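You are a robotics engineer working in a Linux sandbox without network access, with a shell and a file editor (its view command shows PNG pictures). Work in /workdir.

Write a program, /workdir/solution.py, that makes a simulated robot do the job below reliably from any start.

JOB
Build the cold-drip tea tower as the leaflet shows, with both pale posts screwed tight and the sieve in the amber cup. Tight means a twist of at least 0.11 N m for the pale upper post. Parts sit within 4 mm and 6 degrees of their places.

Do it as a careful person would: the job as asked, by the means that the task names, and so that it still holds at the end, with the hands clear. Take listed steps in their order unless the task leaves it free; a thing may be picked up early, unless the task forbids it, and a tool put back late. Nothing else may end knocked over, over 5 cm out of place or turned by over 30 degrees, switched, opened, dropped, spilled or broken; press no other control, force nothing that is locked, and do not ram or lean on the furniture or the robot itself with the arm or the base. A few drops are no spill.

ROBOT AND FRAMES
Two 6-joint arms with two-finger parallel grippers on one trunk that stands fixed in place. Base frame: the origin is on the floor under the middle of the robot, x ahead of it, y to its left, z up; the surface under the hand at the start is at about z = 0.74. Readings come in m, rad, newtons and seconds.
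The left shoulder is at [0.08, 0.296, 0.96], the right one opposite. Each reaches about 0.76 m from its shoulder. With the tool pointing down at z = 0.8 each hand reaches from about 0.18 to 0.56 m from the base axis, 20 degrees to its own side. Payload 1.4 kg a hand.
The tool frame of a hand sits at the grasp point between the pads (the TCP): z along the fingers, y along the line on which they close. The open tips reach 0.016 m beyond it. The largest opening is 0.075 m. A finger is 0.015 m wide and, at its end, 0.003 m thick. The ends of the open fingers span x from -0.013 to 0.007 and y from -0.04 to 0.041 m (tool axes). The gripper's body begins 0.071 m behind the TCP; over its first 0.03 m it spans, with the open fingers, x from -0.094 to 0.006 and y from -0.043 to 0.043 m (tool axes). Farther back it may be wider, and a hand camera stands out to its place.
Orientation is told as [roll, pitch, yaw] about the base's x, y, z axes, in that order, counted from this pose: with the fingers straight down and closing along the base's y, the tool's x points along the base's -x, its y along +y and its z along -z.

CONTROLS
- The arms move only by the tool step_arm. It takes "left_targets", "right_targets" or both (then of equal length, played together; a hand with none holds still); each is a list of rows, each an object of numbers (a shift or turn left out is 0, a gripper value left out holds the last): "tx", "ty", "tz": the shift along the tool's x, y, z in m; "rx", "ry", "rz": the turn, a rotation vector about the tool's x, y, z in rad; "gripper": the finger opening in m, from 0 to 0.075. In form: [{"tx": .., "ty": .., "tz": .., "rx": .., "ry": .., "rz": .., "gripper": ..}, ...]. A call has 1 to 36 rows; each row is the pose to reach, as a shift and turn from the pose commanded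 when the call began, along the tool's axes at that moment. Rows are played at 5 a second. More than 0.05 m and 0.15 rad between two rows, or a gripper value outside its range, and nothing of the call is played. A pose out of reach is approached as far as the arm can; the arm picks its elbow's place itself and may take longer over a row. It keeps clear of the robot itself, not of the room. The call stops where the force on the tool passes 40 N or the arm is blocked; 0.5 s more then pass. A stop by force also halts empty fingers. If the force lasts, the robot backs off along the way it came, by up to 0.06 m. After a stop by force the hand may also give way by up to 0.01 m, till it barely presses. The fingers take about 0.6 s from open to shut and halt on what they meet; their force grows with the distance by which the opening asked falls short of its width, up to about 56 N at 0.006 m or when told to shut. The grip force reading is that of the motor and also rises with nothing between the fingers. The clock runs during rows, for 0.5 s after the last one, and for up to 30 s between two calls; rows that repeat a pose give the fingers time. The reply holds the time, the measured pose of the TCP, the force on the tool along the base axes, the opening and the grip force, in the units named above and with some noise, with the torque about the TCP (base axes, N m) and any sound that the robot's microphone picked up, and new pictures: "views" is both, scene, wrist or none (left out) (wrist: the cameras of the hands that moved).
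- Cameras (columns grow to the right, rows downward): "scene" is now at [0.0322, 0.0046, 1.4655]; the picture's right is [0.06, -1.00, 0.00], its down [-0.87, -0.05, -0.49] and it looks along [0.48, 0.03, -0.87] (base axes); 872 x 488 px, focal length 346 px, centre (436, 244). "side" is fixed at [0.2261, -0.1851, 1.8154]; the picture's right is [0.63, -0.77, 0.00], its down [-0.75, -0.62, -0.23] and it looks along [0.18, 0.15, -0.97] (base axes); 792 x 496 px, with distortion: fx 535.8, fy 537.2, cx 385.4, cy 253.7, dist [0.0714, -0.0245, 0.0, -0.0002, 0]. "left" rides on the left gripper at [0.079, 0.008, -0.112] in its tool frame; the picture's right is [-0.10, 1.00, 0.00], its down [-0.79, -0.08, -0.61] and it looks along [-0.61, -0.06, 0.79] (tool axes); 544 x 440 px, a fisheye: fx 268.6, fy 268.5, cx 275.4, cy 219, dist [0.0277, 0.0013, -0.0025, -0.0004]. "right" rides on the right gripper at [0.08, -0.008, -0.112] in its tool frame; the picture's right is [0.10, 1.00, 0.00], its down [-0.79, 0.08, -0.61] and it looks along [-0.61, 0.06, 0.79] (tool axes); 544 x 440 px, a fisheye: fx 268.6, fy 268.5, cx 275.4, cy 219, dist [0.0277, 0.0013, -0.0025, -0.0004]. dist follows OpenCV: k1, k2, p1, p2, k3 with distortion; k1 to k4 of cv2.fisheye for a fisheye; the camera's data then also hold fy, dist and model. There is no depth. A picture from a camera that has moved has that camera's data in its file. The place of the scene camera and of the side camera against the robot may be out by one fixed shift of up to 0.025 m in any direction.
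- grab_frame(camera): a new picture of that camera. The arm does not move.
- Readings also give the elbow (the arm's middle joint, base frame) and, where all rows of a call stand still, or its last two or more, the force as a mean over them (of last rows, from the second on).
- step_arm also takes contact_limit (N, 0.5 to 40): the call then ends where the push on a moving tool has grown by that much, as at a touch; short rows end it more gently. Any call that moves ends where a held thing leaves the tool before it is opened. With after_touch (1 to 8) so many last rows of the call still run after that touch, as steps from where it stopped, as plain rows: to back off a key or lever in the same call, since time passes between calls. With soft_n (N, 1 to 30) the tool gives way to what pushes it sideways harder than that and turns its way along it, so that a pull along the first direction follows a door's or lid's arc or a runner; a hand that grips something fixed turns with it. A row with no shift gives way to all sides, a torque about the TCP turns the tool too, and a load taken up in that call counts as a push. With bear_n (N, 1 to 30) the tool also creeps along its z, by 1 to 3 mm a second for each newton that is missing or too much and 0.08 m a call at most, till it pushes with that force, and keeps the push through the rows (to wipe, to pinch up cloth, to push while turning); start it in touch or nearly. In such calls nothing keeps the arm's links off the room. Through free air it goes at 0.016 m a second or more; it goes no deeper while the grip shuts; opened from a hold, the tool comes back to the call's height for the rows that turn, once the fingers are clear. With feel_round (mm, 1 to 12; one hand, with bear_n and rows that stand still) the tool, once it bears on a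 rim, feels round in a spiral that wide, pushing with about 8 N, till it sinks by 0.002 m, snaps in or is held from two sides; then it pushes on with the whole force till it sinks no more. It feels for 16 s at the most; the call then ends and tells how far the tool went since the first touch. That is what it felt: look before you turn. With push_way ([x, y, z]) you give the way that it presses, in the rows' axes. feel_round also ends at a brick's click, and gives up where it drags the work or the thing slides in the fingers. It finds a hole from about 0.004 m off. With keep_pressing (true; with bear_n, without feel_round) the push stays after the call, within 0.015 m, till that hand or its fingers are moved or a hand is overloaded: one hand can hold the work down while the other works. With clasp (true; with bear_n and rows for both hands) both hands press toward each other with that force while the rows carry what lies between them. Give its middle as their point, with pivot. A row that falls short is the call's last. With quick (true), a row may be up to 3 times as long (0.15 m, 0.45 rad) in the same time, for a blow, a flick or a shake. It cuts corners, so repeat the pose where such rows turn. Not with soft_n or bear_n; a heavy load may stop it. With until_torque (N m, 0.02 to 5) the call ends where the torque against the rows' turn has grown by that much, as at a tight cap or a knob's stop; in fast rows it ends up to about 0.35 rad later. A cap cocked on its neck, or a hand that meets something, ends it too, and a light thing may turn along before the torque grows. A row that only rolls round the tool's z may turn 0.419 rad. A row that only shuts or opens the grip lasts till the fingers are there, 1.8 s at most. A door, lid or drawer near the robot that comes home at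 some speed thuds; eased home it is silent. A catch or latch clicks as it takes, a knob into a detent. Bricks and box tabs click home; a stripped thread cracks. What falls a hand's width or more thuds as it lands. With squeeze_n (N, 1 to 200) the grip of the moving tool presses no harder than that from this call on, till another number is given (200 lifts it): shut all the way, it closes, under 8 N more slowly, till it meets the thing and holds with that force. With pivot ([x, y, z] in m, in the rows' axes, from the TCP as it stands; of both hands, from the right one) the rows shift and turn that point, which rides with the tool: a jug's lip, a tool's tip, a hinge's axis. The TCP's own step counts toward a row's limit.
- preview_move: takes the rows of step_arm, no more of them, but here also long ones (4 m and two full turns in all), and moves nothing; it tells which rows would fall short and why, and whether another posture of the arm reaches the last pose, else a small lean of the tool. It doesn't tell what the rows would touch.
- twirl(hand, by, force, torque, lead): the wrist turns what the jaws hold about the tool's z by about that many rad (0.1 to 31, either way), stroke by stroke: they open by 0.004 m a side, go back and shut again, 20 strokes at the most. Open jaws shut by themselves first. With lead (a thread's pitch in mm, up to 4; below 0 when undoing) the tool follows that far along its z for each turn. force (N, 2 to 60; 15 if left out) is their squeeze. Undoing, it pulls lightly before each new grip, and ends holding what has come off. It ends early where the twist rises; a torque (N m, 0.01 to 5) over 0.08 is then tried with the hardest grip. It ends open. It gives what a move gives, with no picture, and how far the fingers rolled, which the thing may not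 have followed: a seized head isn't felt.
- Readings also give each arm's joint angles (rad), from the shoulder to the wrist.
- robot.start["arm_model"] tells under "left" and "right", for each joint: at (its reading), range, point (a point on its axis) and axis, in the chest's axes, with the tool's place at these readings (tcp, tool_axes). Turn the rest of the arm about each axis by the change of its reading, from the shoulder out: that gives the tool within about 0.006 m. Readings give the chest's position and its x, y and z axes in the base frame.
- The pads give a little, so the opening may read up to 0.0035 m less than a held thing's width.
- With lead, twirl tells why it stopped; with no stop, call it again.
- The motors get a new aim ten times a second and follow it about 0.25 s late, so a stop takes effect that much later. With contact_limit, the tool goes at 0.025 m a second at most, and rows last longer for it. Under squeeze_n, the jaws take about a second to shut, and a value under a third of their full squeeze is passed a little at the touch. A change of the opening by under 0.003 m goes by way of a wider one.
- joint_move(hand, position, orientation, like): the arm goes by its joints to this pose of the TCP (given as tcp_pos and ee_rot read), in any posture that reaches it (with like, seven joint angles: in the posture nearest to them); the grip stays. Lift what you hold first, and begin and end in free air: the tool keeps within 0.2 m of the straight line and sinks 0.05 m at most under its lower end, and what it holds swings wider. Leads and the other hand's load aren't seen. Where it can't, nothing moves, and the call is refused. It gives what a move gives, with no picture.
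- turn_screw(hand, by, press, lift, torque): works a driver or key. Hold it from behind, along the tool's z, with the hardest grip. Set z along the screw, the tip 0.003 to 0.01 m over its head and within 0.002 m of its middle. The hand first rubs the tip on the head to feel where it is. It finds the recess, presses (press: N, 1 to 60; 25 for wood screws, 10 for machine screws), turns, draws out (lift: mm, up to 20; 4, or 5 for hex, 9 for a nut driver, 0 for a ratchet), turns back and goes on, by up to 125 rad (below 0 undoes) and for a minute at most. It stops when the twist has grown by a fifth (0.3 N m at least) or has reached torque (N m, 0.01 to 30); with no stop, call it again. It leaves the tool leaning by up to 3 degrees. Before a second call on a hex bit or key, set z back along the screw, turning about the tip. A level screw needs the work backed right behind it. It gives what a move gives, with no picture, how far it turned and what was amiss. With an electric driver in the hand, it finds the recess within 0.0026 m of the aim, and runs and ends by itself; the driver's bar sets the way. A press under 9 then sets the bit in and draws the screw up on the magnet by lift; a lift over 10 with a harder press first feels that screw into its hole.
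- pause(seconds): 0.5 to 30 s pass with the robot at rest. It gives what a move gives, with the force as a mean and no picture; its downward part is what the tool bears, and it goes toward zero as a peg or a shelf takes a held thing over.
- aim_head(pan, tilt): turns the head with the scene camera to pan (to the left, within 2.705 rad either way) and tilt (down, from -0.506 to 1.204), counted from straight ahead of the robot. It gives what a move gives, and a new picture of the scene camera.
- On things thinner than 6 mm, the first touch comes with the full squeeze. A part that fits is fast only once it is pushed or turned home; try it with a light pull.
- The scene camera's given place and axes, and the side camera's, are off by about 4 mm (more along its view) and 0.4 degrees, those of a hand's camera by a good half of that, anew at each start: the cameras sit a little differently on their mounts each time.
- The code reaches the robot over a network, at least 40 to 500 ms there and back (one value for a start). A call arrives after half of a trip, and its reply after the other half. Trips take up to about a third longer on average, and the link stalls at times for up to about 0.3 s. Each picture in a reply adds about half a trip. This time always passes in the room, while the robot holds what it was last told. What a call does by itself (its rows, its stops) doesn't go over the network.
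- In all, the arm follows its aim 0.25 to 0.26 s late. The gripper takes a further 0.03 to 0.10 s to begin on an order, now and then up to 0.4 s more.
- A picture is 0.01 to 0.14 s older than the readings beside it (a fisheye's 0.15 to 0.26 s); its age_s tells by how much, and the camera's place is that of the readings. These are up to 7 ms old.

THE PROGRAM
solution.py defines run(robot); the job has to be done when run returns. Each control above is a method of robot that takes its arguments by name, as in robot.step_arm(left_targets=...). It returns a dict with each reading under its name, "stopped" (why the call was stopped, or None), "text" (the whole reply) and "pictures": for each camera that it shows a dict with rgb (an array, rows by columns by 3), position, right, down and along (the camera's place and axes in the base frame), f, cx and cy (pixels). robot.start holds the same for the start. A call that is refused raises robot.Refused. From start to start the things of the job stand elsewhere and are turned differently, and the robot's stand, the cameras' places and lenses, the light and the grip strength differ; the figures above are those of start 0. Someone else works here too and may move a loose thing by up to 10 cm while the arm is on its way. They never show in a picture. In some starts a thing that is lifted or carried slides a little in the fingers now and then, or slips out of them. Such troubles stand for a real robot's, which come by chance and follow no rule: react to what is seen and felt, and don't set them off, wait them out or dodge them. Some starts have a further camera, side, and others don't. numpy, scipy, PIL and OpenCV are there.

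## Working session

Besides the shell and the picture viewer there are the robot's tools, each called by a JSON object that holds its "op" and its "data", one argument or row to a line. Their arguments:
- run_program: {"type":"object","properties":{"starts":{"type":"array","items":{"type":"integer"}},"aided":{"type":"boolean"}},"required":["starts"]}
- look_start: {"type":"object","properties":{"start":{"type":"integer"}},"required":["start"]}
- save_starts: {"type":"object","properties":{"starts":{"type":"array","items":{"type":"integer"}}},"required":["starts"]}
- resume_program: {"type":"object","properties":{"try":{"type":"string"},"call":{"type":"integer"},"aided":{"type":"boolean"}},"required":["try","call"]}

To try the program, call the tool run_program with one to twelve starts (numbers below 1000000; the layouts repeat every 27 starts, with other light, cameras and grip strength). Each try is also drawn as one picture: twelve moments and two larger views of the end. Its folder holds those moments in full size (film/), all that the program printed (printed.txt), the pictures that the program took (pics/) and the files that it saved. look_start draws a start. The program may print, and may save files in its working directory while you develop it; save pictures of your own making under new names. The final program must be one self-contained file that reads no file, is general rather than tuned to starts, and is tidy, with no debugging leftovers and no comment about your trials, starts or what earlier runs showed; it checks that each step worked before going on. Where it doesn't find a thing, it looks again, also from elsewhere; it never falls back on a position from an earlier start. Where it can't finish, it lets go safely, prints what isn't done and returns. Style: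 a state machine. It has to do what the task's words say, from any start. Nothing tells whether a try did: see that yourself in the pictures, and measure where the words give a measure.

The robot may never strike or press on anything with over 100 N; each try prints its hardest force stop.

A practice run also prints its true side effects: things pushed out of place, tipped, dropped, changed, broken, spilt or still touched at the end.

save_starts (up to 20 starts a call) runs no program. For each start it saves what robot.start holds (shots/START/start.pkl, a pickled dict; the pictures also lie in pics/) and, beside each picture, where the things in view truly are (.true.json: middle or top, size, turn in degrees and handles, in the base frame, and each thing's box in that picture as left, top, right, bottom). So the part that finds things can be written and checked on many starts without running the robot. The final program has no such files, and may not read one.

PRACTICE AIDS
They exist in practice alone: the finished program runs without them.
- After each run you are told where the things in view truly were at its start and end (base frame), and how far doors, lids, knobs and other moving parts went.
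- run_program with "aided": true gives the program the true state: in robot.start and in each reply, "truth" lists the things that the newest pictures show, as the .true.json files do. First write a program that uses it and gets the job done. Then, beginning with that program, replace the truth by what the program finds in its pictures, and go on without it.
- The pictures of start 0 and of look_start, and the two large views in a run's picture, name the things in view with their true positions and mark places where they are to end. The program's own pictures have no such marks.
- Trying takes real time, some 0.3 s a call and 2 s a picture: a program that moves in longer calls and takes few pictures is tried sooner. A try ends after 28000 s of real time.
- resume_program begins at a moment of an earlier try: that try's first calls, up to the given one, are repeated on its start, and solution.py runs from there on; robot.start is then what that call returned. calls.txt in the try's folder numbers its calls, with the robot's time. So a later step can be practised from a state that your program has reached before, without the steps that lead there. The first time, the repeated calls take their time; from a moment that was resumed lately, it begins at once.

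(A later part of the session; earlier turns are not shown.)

```bash
cd /workdir; wc -l mod/*.py; ls
```

```text
   152 mod/a_geometry.py
   178 mod/b_parts.py
   187 mod/b_shapes.py
   160 mod/c_belief.py
   251 mod/d_search.py
   257 mod/d_vision.py
    78 mod/dims.py
   294 mod/e_plan.py
   118 mod/f_motion.py
   324 mod/g_skills.py
   195 mod/h_states.py
  2194 total
__pycache__
an1.py
an10.py
an11.py
an12.py
an13.py
an14.py
an15.py
an16.py
an17.py
an18.py
an19.py
an2.py
an3.py
an4.py
an5.py
an6.py
an7.py
an8.py
an9.py
crop.py
dev.py
devkit.py
devrun.py
dims.json
exp1.py
exp2.py
exp3.py
exp4.py
exp5.py
exp6.py
exp7.py
fake.py
fing.py
fing2.py
kin0.py
leaflets.py
meas.py
meas0.py
mod
mod_0720
mod_run021
mont.py
old
ov.py
pics
runs
shots
showp.py
shw.py
solution.py
src
start0
sv.py
tab.py
tmp
```

```bash
cd /workdir/mod; cat a_geometry.py b_shapes.py b_parts.py
```

```text
import collections
import contextlib
import enum
import functools
import itertools

import cv2
import numpy as np
from scipy.spatial.distance import cdist
from scipy.spatial.transform import Rotation

# ---------------------------------------------------------------- poses and kinematics

TABLE = 0.74
MM, DEG = 0.001, np.pi / 180
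SIDE = {"left": 1.0, "right": -1.0}
DOWN = np.diag([-1.0, 1.0, -1.0])
UP = np.array([0.0, 0.0, 1.0])
UPPER_ARM, FOREARM, FOREARM_BEND = 0.264, np.hypot(0.245, 0.06), np.arctan2(0.06, 0.245)
JOINT_AXES = (2, 1, 1, 1, 0, 2)
JOINT_LOW = np.array([-1.9, -1.45, 0.25, -1.49, -1.49, -2.01])
JOINT_HIGH = np.array([1.9, 2.0, 2.95, 1.49, 1.49, 2.01])
RANDOM = np.random.default_rng(0)


def log(*words):
    pass


def norm(v):
    return np.sqrt((v * v).sum(-1))


def unit(v):
    v = np.asarray(v, float)
    return v / (norm(v)[..., None] + 1e-12)


def pose(R, p):
    R, p = np.asarray(R, float), np.asarray(p, float)
    T = np.zeros(np.broadcast_shapes(R.shape[:-2], p.shape[:-1]) + (4, 4))
    T[..., :3, :3], T[..., :3, 3], T[..., 3, 3] = R, p, 1
    return T


def turn(axis, angle):
    """The pose that turns about a coordinate axis (0, 1 or 2)."""
    angle = np.asarray(angle, float)
    T = np.zeros(angle.shape + (4, 4))
    i, j = (axis + 1) % 3, (axis + 2) % 3
    T[..., axis, axis] = T[..., 3, 3] = 1
    T[..., i, i] = T[..., j, j] = np.cos(angle)
    T[..., j, i], T[..., i, j] = np.sin(angle), -np.sin(angle)
    return T


def shift(x=0.0, y=0.0, z=0.0):
    return pose(np.eye(3), np.stack(np.broadcast_arrays(x, y, z), -1))


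def inv(T):
    Rt = np.swapaxes(T[..., :3, :3], -1, -2)
    return pose(Rt, -(Rt @ T[..., :3, 3:])[..., 0])


def apply(T, points):
    """Points (n, 3) under one pose or a stack of poses."""
    return points @ np.swapaxes(T[..., :3, :3], -1, -2) + T[..., None, :3, 3]


def twist(v):
    """The pose with shift v[:3] and rotation vector v[3:]."""
    return pose(Rotation.from_rotvec(v[..., 3:]).as_matrix(), v[..., :3])


def between(A, B):
    """Shift and rotation vector from pose A to pose B, in A's axes."""
    D = inv(A) @ B
    return np.concatenate([D[..., :3, 3], Rotation.from_matrix(D[..., :3, :3]).as_rotvec()], -1)


def nudge(T, v):
    """T shifted by v[:3] and turned by v[3:] about its own origin, both in the outer axes."""
    return pose(twist(v)[..., :3, :3] @ T[:3, :3], T[:3, 3] + v[..., :3])


def adjoint(R, p):
    """Maps a twist given in axes R at point p to the outer axes and origin."""
    A = np.zeros((6, 6))
    A[:3, :3] = A[3:, 3:] = R
    A[:3, 3:] = np.cross(p, R.T).T
    return A


def lean(T):
    """The angle between a pose's z axis and the vertical."""
    return np.arccos(np.clip(T[..., 2, 2], -1, 1))


def heading(T):
    return np.arctan2(T[..., 1, 0], T[..., 0, 0])


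def upright(T):
    return shift(*T[:3, 3]) @ turn(2, heading(T))


def wrap(angle, period=2 * np.pi):
    return (angle + period / 2) % period - period / 2


def tool_pose(point, azimuth=0.0, tilt=0.0, spin=0.0):
    """The tool at a point, leaning by tilt from straight down so that it points along azimuth."""
    return pose(np.eye(3), point) @ turn(2, azimuth) @ turn(1, -tilt) @ turn(2, spin) @ pose(DOWN, np.zeros(3))


def shoulder(side):
    return np.array([0.06, 0.3 * SIDE[side], 0.96])


def links(side, q):
    """The frames of the six links and of the tool for joint angles q."""
    offsets = (shoulder(side), (0.02, 0, 0), (0, 0, UPPER_ARM), (0.245, 0, 0.06), (0, 0, -0.074), (0, 0, 0))
    angles = q - np.array([0, 0, np.pi / 2, np.pi / 2, 0, 0])
    T, frames = np.eye(4), []
    for k in range(6):
        T = T @ shift(*offsets[k]) @ turn(JOINT_AXES[k], angles[..., k])
        frames.append(T)
    return frames + [T @ pose(DOWN, (-0.044, 0, -0.1663))]


def joints(side, T):
    """Joint angles for tool poses, with NaN where a pose is out of reach."""
    R = T[..., :3, :3]
    wrist = T[..., :3, 3] + R @ np.array([-0.044, 0, -0.1663]) - shoulder(side)
    swing = np.arctan2(wrist[..., 1], wrist[..., 0])
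    M = turn(2, -swing)[..., :3, :3] @ R @ DOWN
    pitch = np.arctan2(M[..., 0, 2], M[..., 2, 2])
    r = np.hypot(wrist[..., 0], wrist[..., 1]) + 0.074 * np.sin(pitch) - 0.02
    z = wrist[..., 2] + 0.074 * np.cos(pitch)
    c = (r * r + z * z - UPPER_ARM ** 2 - FOREARM ** 2) / (2 * UPPER_ARM * FOREARM)
    bend = np.arccos(np.where(abs(c) <= 1, c, np.nan))
    lift = np.arctan2(r, z) - np.arctan2(FOREARM * np.sin(bend), UPPER_ARM + FOREARM * np.cos(bend))
    elbow = bend + FOREARM_BEND
    return np.stack([swing, lift, elbow, pitch - lift - elbow + np.pi, -np.arcsin(np.clip(M[..., 1, 2], -1, 1)),
                     np.arctan2(M[..., 1, 0], M[..., 1, 1])], -1)


def joint_room(q):
    """The least angle left to a joint's end or to the stretched elbow; negative out of reach."""
    room = np.minimum((q - JOINT_LOW).min(-1), (JOINT_HIGH - q).min(-1))
    return np.nan_to_num(np.minimum(room, 0.5 * (q[..., 2] - FOREARM_BEND - 0.3)), nan=-1.0)
from a_geometry import *

# ---------------------------------------------------------------- the shapes of things

# How red, green and blue usually change from the inside of an outline to its outside.
NEUTRAL, DARK, HOLLOW = (0, 0, 0), (1, 1, 1), (-1, -1, -1)
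BLUE, AMBER, BRASS, WHITE = (1, 0, -0.3), (-0.2, 0.6, 0.8), (-0.5, -0.6, 0.7), (0, -0.3, -1)
# Colours against the table's, as logarithms of brightness, red to green and blue to green; then their tolerances.
COLOURS = {
    "walnut": (-0.65, 0.05, 0.21, 0.5, 0.09, 0.1),
    "maple": (-0.1, 0.0, 0.02, 0.4, 0.06, 0.08),
    "amber": (-0.8, 0.42, -0.3, 0.45, 0.2, 0.25),
    "blue": (-0.4, -0.57, 0.72, 0.4, 0.17, 0.2),
    "glass": (0.1, -0.22, 0.28, 0.25, 0.1, 0.11),
    "white": (0.45, -0.25, 0.39, 0.25, 0.06, 0.07),
    "black": (-0.8, -0.22, 0.37, 0.45, 0.1, 0.12),
}


class Shape:
    """A rigid body as solids (for clearance and hiding) and edges (for matching), all in mm."""

    def __init__(self, name, tone=NEUTRAL, opaque=True, spacing=2.0, tilts=(0,)):
        """tilts lists how the body may lean when it is at rest, in degrees."""
        self.name, self.tone, self.opaque, self.spacing = name, tone, opaque, spacing
        self.tilts, self.fold = np.array(tilts) * DEG, 1
        self.solids = np.zeros((0, 8))
        self.curves = np.zeros((0, 17))
        self.walls, self.marks = [], []

    def paint(self, colour, xs, ys, zs):
        """Adds a grid of points that show in a colour; the last colour is that of the outline."""
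        self.marks.append((colour, np.array(list(itertools.product(xs, ys, zs))) * MM))
        return self

    def solid(self, z0, z1, r=0.0, hole=None, half=(0, 0), at=(0, 0)):
        """Adds an upright prism: a rectangle widened by r, with a round hole if given."""
        row = [*at, (z0 + z1) / 2, *half, (z1 - z0) / 2, r, hole or -1e3]
        self.solids = np.vstack([self.solids, np.array(row) * MM])
        centre, reach = self.solids[:, :3], self.solids[:, 3:6] + self.solids[:, 6:7] * [1, 1, 0]
        self.low, self.high = (centre - reach).min(0), (centre + reach).max(0)
        self.middle, self.radius = (self.low + self.high) / 2, norm(self.high - self.low) / 2
        return self

    def curve(self, points, along, faces, outline=1.0, crease=0.0, tone=None, keep=None):
        """Adds an edge between two faces, with its weights as an outline and as a crease."""
        columns = [points * MM, along, *faces, unit(self.tone if tone is None else tone), [outline, crease]]
        rows = np.hstack([np.broadcast_to(c, (len(points), np.shape(c)[-1])) for c in columns])
        self.curves = np.vstack([self.curves, rows if keep is None else rows[keep(points)]])

    def line(self, a, b, faces, **looks):
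        a, b = np.array(a, float), np.array(b, float)
        n = max(2, int(norm(b - a) / self.spacing))
        self.curve(a + (np.arange(n)[:, None] + 0.5) / n * (b - a), unit(b - a), faces, **looks)

    def lathe(self, profile, sides=0, half=(0, 0), at=(0, 0), ribs=0.0, **looks):
        """Adds the edges of a profile of (radius, height, crease weight), swept round or with flat sides.

        The profile has the material on its left; its first and last corner get no edge of their own.
        """
        corners = np.array([c[:2] for c in profile], float)
        steps = unit(np.diff(corners, axis=0))
        normals = np.c_[steps[:, 1], -steps[:, 0]]
        centre = np.array([*at, 0.0])

        def outward(angle, radial=1.0, up=0.0):
            return np.stack(np.broadcast_arrays(radial * np.cos(angle), radial * np.sin(angle), up), -1)

        def corner(k, r, z):
            angle = (k + 0.5) * 2 * np.pi / sides
            return centre + outward(angle, r / np.cos(np.pi / sides), z) + np.sign(outward(angle)) * [*half, 0]

        for i in range(1, len(profile) - 1):
            r, z, crease = profile[i]
            convex = steps[i - 1, 0] * steps[i, 1] >= steps[i - 1, 1] * steps[i, 0]
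            weights = dict(looks, outline=float(convex), crease=crease)
            for k in range(sides):
                faces = [outward(k * 2 * np.pi / sides, *n) for n in normals[i - 1:i + 1]]
                self.line(corner(k - 1, r, z), corner(k, r, z), faces, **weights)
            if not sides:
                angle = np.linspace(0, 2 * np.pi, max(12, int(2 * np.pi * r / self.spacing)), endpoint=False)
                faces = [outward(angle, *n) for n in normals[i - 1:i + 1]]
                self.curve(centre + outward(angle, r, z), outward(angle + np.pi / 2), faces, **weights)
        for a, b, n in zip(corners, corners[1:], normals):
            if n[0] < 0.3 or b[1] - a[1] < 2.5:
                continue
            for k in range(sides):
                faces = [outward(j * 2 * np.pi / sides, *n) for j in (k, k + 1)]
                self.line(corner(k, *a), corner(k, *b), faces, crease=ribs, **looks)
            if not sides:
                self.walls.append((centre * MM, a * MM, b * MM, unit(looks.get("tone", self.tone))))
        return self

    def distance(self, points):
        """The signed distance of points (in the shape's frame) from its solids."""
        x, y, z = points[..., 0], points[..., 1], points[..., 2]
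        least = np.full(x.shape, np.inf)
        for cx, cy, cz, hx, hy, hz, r, hole in self.solids:
            dx, dy, dz = abs(x - cx) - hx, abs(y - cy) - hy, abs(z - cz) - hz
            flat = np.hypot(np.maximum(dx, 0), np.maximum(dy, 0)) + np.minimum(np.maximum(dx, dy), 0) - r
            if hole > 0:
                flat = np.maximum(flat, hole - np.hypot(x - cx, y - cy))
            least = np.minimum(least, np.hypot(np.maximum(flat, 0), np.maximum(dz, 0))
                               + np.minimum(np.maximum(flat, dz), 0))
        return least

    def spheres(self):
        """Spheres (centre and radius) that stand in for the shape while it is carried."""
        axes = [np.arange(a + 2 * MM, b, 2 * MM) for a, b in zip(self.low, self.high)]
        points = np.stack(np.meshgrid(*axes), -1).reshape(-1, 3)
        depth = -self.distance(points)
        points, depth, balls = points[depth > 0], depth[depth > 0], []
        while len(points):
            k = depth.argmax()
            balls.append((*points[k], depth[k] + MM))
            far = norm(points - points[k]) > depth[k] + 8 * MM
            points, depth = points[far], depth[far]
        return np.array(balls)

    def edges(self, eye):
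        """The edge points that face an eye: rows of point, tangent, outward way, tone, weight, is outline."""
        c = self.curves
        sight = unit(eye - c[:, :3])
        first, second = (c[:, 6:9] * sight).sum(1), (c[:, 9:12] * sight).sum(1)
        outline = first * second <= 0
        weight = np.where(outline, c[:, 15], c[:, 16] * np.where(first > 0, 1.0, 0.0 if self.opaque else 0.5))
        weight = weight * (abs((c[:, 3:6] * sight).sum(1)) < 0.97)
        rows = [np.c_[c[:, :6], c[:, 6:9] + c[:, 9:12], c[:, 12:15] * outline[:, None], weight, outline]]
        for centre, a, b, tone in self.walls:
            offset = eye - centre
            touch = (a[0] + (b[0] - a[0]) / (b[1] - a[1]) * (eye[2] - a[1])) / (norm(offset[:2]) + 1e-9)
            if abs(touch) < 0.97:
                n = max(2, int(norm(b - a) / (self.spacing * MM)))
                r, z = (a + (np.arange(n)[:, None] + 0.5) / n * (b - a)).T
                for angle in np.arctan2(offset[1], offset[0]) + np.arccos(touch) * np.array([-1, 1]):
                    out = np.array([np.cos(angle), np.sin(angle), 0])
                    rest = np.r_[unit((b[0] - a[0]) * out + (b[1] - a[1]) * UP), out, tone, 1.0, 1.0]
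                    rows.append(np.c_[centre + r[:, None] * out + z[:, None] * UP, np.tile(rest, (n, 1))])
        rows = np.vstack(rows)
        return rows[rows[:, 12] > 0]


class Finger(Shape):
    """A finger in the tool's axes, with its pad at y = 0 and its back toward +y."""

    ALONG = np.array([-71, -55, -40, -20, -13, 0, 14.5]) * MM
    REAR = np.array([-94, -90, -61, -35, -27, -15, -4]) * MM
    BACK = np.array([24, 24, 18, 9.6, 6.7, 4.4, 2.2]) * MM
    FRONT = 0.0075

    def __init__(self):
        super().__init__("finger", DARK, opaque=False)
        self.solid(-71, 15, half=(51, 12.5), at=(-43.5, 12))
        self.line((7.5, 21.3, -48), (7.5, 6.7, -13), ((1, 0, 0), (-1, 0.01, 0)))
        self.line((7.5, 6.7, -13), (7.5, 2.3, 12), ((1, 0, 0), (-1, 0.01, 0)))
        self.line((7.5, 0.6, 13.3), (7.5, 1.5, 13.3), ((1, 0, 0), (0, 0, 1)), outline=2.0)
        self.line((-34.5, 0.9, -20), (-14.5, -0.8, 0), ((0, -1, 0), (0, 0.99, 0)))
        self.line((-14.5, -0.8, 0), (-5, -0.5, 12), ((0, -1, 0), (0, 0.99, 0)))

    def distance(self, points):
        x, y, z = points[..., 0], points[..., 1], points[..., 2]
        return np.max([x - self.FRONT, 0.7 * (np.interp(z, self.ALONG, self.REAR) - x), -y,
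                       y - np.interp(z, self.ALONG, self.BACK), z - self.ALONG[-1], self.ALONG[0] - z], 0)

    def spheres(self):
        balls = []
        for z in np.array([13.5, 9, 4, -2, -9, -17, -26, -37, -49, -61]) * MM:
            r = max(np.interp(z, self.ALONG, self.BACK) / 2, 2 * MM)
            front, rear = self.FRONT - r, np.interp(z, self.ALONG, self.REAR) + r
            balls += [(x, r, z, r) for x in np.linspace(rear, front, int((front - rear) / (r + 5 * MM)) + 2)]
        return np.array(balls)


FINGER = Finger()
# Spheres on the arm, by the index of the frame that carries them (6 is the tool).
ARM_BALLS = {
    1: [(0, 0, z, 48) for z in (130, 200, 264)],
    2: [(x, 0, 60, 44) for x in (0, 60, 120, 180, 245)],
    3: [(0, 0, -35, 38), (0, 0, -74, 38), (55, 0, -74, 38)],
    6: [(x, y, -84, 17) for x in (-78, -55, -32, -9) for y in (-30, 0, 30)]
       + [(-44, 0, -108, 33), (-44, 0, -136, 33), (5, 0, -112, 10), (28, 0, -112, 10), (52, 0, -112, 10)],
}
CAMERA_BALL = (86, 8, -120, 26)
PLATE = Shape("robot").solid(775, 893, half=(135, 420), at=(30, 0)).solid(0, 893, half=(100, 200))
PLATE.solid(893, 1500, 35, at=(-50, 0)).solid(893, 975, 52, at=(60, 300)).solid(893, 975, 52, at=(60, -300))
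from b_shapes import *

# ---------------------------------------------------------------- the parts of the tower and what stands around

WAYS = 24
SPAN = 62


def grips(width, heights, depths=(0,), x=0, azimuths=(0,), tilts=range(0, 136, 15)):
    """Manners of gripping across an upright axis at x: the tool's pose and the width between the pads.

    The axis crosses the pads at the given height, and by the given depth beyond the grasp point.
    """
    return [(tool_pose((x * MM, 0, z * MM), azimuth * DEG, tilt * DEG, spin) @ shift(-depth * MM / 3, 0, -depth * MM),
             width * MM)
            for z, depth, azimuth, tilt, spin in itertools.product(heights, depths, azimuths, tilts, (0, np.pi))
            if tilt or not spin]


def part(shape, manners, flats=WAYS, fold=WAYS, squeeze=25):
    """Makes a shape a part: it can be gripped from so many ways round, and fits its place in fold ways."""
    rounds = turn(2, np.arange(WAYS) * 2 * np.pi / WAYS)
    shape.grasps, shape.widths = np.array([rounds @ T for T, _ in manners]), np.array([w for _, w in manners])
    shape.fold, shape.squeeze = fold, squeeze
    shape.ways = np.arange(WAYS) % (WAYS // flats) == 0
    return shape


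def make_plinth():
    shape = Shape("plinth", DARK, spacing=3).solid(0, 25, half=(85.5, 52.4)).solid(0, 5, half=(87, 54.5))
    shape.solid(25, 30, 32.3, hole=29.5)
    shape.lathe([(0, 5), (0, 25.1, 0.3), (-9, 25.1)], 4, (85.5, 52.4))
    shape.lathe([(-9, 0), (0, 0, 0), (0, 2)], 4, (86, 54.1))
    shape.lathe([(32.3, 28), (32.3, 29.8, 0), (29.5, 29.8)], tone=BRASS)
    shape.lathe([(31, 25.1), (32.3, 25.1, 0), (32.3, 27)], tone=BRASS)
    shape.lathe([(32.3, 29.9), (29.5, 29.9, 0), (29.5, 25)], tone=BRASS)
    for x in (-SPAN, SPAN):
        shape.lathe([(9.5, 25.1), (7.5, 25.1, 0.5), (7.5, 9)], 4, at=(x, 0), tone=HOLLOW)
    return shape.paint("walnut", (-76, -45, -15, 15, 45, 76), (-43, -17, 17, 43), [25])


def make_beaker():
    shape = Shape("beaker", opaque=False, tilts=(0, 90)).solid(0, 58, 27.2, hole=25.2).solid(0, 3, 27.2)
    shape.lathe([(0, 0), (26.8, 0, 0.3), (27.2, 43.3, 0.8), (27.2, 51.3, 0.8), (27.2, 57.8, 0.3), (25.2, 57.8, 0.3),
                 (25.2, 3)])
    shape.paint("glass", (-14, 14), (-14, 14), (12, 28, 44))
    return part(shape, grips(54, (32, 44)))


def make_cup():
    shape = Shape("amber cup", AMBER, False, tilts=(0, 90, 78)).solid(22, 60, 26.7, hole=23.9).solid(0, 24, 20.7)
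    shape.lathe([(0, 0), (16.5, 0, 0), (20.7, 6, 0), (20.7, 21.8, 0), (26.7, 21.8, 0), (26.7, 49.7, 0.6),
                 (26.7, 55.8, 0.6), (26.7, 59.7, 0.4), (23.9, 59.7, 0.4), (23.9, 22)])
    shape.paint("amber", (-12, 12), (-12, 12), (12, 30, 48))
    return part(shape, grips(53, (38, 47), (0, 6)))


def make_flask():
    shape = Shape("blue flask", BLUE, False, tilts=(0, 90, 70, 50, 30))
    shape.solid(23.5, 72.6, 28.8, hole=25.8).solid(9.3, 26, 20.8).solid(0, 10, 4)
    shape.lathe([(0, 9.3), (17.2, 9.3, 0), (20.8, 13.6, 0), (20.8, 23.3, 0), (28.8, 23.3, 0), (28.8, 60.5, 0.6),
                 (28.8, 66.6, 0.6), (28.8, 72.5, 0.4), (25.8, 72.5, 0.4), (25.8, 24)])
    shape.paint("blue", (-13, 13), (-13, 13), (20, 40, 60))
    return part(shape, grips(57.5, (42, 54)))


def make_lid():
    shape = Shape("lid", tilts=(0, 142, 180)).solid(0, 6.6, 25).solid(6.6, 11, 28.9).solid(11, 27.6, 9.3)
    shape.lathe([(0, 0), (24.5, 0, 0), (25, 6.6, 0), (28.9, 6.6, 0.5), (28.9, 10.7, 0.6), (9, 12.6, 0.6),
                 (9.4, 26.3, 0.3), (7.9, 27.5, 0), (0, 27.5)])
    shape.paint("maple", (-15, 0, 15), (-15, 0, 15), [10])
    return part(shape, grips(18.5, (21, 23), (5, 8), tilts=(0, 15, 30, 45, 50, 54, 60, 75, 90)))


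def make_sieve():
    shape = Shape("sieve", tilts=(0, 109)).solid(0, 3.5, 22.7).solid(3.5, 34.3, 2.9).solid(34.3, 49.5, 7)
    shape.lathe([(0, 0), (22.6, 0, 0.5), (22.6, 3.5, 0.6), (2.9, 3.5, 0), (2.9, 34.3)])
    shape.lathe([(2.9, 34.3), (7, 34.3, 0), (7, 48.7, 0), (0, 48.7)], tone=DARK)
    shape.paint("black", (-2, 2), (-2, 2), (39, 45)).paint("white", (-12, 12), (-12, 12), [2])
    return part(shape, grips(14, (43,), (3, 7)))


def make_dark_post():
    shape = Shape("dark post", DARK, tilts=(0, 90)).solid(0, 16, half=(7, 7))
    shape.solid(16, 96.3, 10.5).solid(96.3, 121, 3.8)
    shape.lathe([(0, 0), (7, 0, 0.2), (7, 16)], 4, ribs=0.2)
    shape.lathe([(7, 16), (10.5, 16, 0.2), (10.5, 96.3, 0.3), (0, 96.3)], 8, ribs=0.2)
    shape.lathe([(10.5, 96.3), (3.65, 96.3, 0.6), (3.65, 118.6, 0), (2.5, 120.3, 0), (0, 120.3)], tone=NEUTRAL)
    shape.paint("walnut", (-4, 4), (-4, 4), (28, 48, 68, 88))
    return part(shape, grips(21, (60, 80)), 8, 4, 40)


def make_pale_post():
    shape = Shape("pale post", tilts=(0, 90)).solid(0, 77.6, 10.6).solid(77.6, 94, 3.8)
    shape.lathe([(0, 0), (11, 0, 0.5), (11, 13.6, 0.8), (11, 14.6)], tone=BRASS)
    shape.lathe([(10.5, 13.6), (10.5, 77.5, 0.4), (0, 77.5)], 8, ribs=0.3)
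    shape.lathe([(10.5, 77.5), (3.8, 77.5, 0.6), (3.8, 90.5, 0), (2.6, 93.1, 0), (0, 93.1)], tone=BRASS)
    shape.paint("maple", (-4, 4), (-4, 4), (24, 46, 68))
    return part(shape, grips(21, (42, 60)), 8, WAYS, 40)


def make_yoke():
    def off_bar(points):
        return (abs(points[:, 1]) > 12.4) | (abs(points[:, 0]) > SPAN)

    shape = Shape("yoke", DARK).solid(0, 11.6, 29.9, hole=21.9)
    shape.lathe([(22, 0), (29.9, 0, 0.3), (29.9, 11.5, 0.3), (22, 11.5)], keep=off_bar)
    shape.lathe([(30, 11.5), (21.9, 11.5, 0.3), (21.9, 0, 0.3), (30, 0)])
    for k in (-1, 1):
        end = (k * SPAN, 0)
        shape.solid(0, 11.6, 14.4, hole=4.9, at=end).solid(0, 11.6, half=(14, 11.9), at=(k * 39, 0))
        shape.lathe([(5, 0), (14.4, 0, 0.3), (14.4, 11.5, 0.3), (5, 11.5)], at=end, keep=off_bar)
        shape.lathe([(14, 11.5), (4.9, 11.5, 0.6), (4.9, 0, 0.6), (14, 0)], at=end, tone=NEUTRAL)
        for y, (z, up) in itertools.product((-1, 1), ((0.3, -1), (11.2, 1))):
            shape.line((k * 29, y * 11.85, z), (k * 52, y * 11.85, z), ((0, y, 0), (0, 0, up)), crease=0.3)
    tilts = (0, 15, 30, 38, 45)
    manners = grips(59.5, (8, 9.5), (9,), 0, range(-50, 51, 10), tilts)
    manners += [m for x in (-SPAN, SPAN) for m in grips(28.7, (8, 9.5), (9,), x, range(-30, 31, 10), tilts)]
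    manners += [m for x in (-48, 48) for m in grips(57, (8, 9.5), (9,), x, (80, 90, 100), (0, 15, 30, 45, 55))]
    shape.paint("walnut", (-70, -52, -42, -32, 32, 42, 52, 70), (-7, 7), [9]).paint("walnut", (-9, 9), (-24, 24), [9])
    return part(shape, manners, 2, 2, 50)


def make_board():
    shape = Shape("board", WHITE, spacing=5).solid(0, 7.5, half=(135, 100))
    for k in (-1, 1):
        shape.solid(0, 10.6, half=(2, 99), at=(k * 132.2, 0)).solid(0, 10.6, half=(134, 2), at=(0, k * 97))
    shape.paint("white", (-122, -60, 0, 60, 122), (-87, -30, 30, 87), [8])
    return shape.lathe([(-9, 0), (0, 0, 0), (0, 10.6, 0), (-4, 10.6)], 4, (134.2, 99.1))


def make_rack():
    shape = Shape("rack", spacing=3).solid(8, 26, half=(49.7, 17.8), at=(-65, 65))
    return shape.lathe([(0, 8), (0, 25.7, 1), (-9, 25.7)], 4, (49.7, 17.8), (-65, 65))


def make_stand():
    shape = Shape("stand").solid(8, 19.5, 22.1, hole=8.8, at=(87.5, 47.2))
    return shape.lathe([(22.1, 8), (22.1, 19.1, 1), (8.8, 19.1, 1), (8.8, 8)], at=(87.5, 47.2))


def make_leaflet(top=53):
    shape = Shape("leaflet", opaque=False, spacing=8)
    for k in range(8):
        front = -96 + (top + 96) * k / 8
        shape.solid(33 * k, 33 * (k + 1), half=(210, (96 - front) / 2), at=(0, (96 + front) / 2))
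    corners = np.array([(-210, -96, 4), (210, -96, 4), (210, top, 265), (-210, top, 265)])
    face = unit((0, -261, top + 96))
    for a, b in zip(corners, np.roll(corners, -1, 0)):
        out = unit(np.cross(b - a, face))
        shape.line(a, b, (0.02 * out + face, 0.02 * out - face), tone=WHITE)
    for colour, xs, z in (("walnut", (118, 132, 180, 194), 22), ("walnut", (118, 132, 180, 194), 50),
                          ("white", (-200, -112, -8, 95), 15), ("white", (-200, -112, -8, 95, 200), 110),
                          ("white", (130, 165, 200), 250)):
        shape.paint(colour, xs, [-96 + (top + 96) * z / 265], [z])
    return shape


PLINTH, BEAKER, CUP, FLASK, LID, SIEVE = make_plinth(), make_beaker(), make_cup(), make_flask(), make_lid(), make_sieve()
DARK_POST, PALE_POST, YOKE = make_dark_post(), make_pale_post(), make_yoke()
BOARD, RACK, STAND, LEAFLET = make_board(), make_rack(), make_stand(), make_leaflet()

# A step puts a part at a pose in the frame of the plinth or of parts of earlier steps, which it enters that deep.
Step = collections.namedtuple("Step", "name shape on at entry")
STEPS = [Step(name, shape, on, shift(x * MM, 0, z * MM), entry * MM) for name, shape, on, x, z, entry in (
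    ("beaker", BEAKER, ("plinth",), 0, 26, 5),
    ("first dark post", DARK_POST, ("plinth",), SPAN, 9.5, 16.5),
    ("second dark post", DARK_POST, ("plinth",), -SPAN, 9.5, 16.5),
    ("lower yoke", YOKE, ("first dark post", "second dark post"), 0, 96.3, 25),
    ("first pale post", PALE_POST, ("first dark post",), 0, 113.5, 8),
    ("second pale post", PALE_POST, ("second dark post",), 0, 113.5, 8),
    ("amber cup", CUP, ("lower yoke",), 0, -10, 22),
    ("sieve", SIEVE, ("amber cup",), 0, 26.3, 34),
    ("upper yoke", YOKE, ("first pale post", "second pale post"), 0, 77.6, 16),
    ("blue flask", FLASK, ("upper yoke",), 0, -11.5, 23),
    ("lid", LID, ("blue flask",), 0, 66, 7),
)]
SCREWED_DOWN = 108.4 * MM
```

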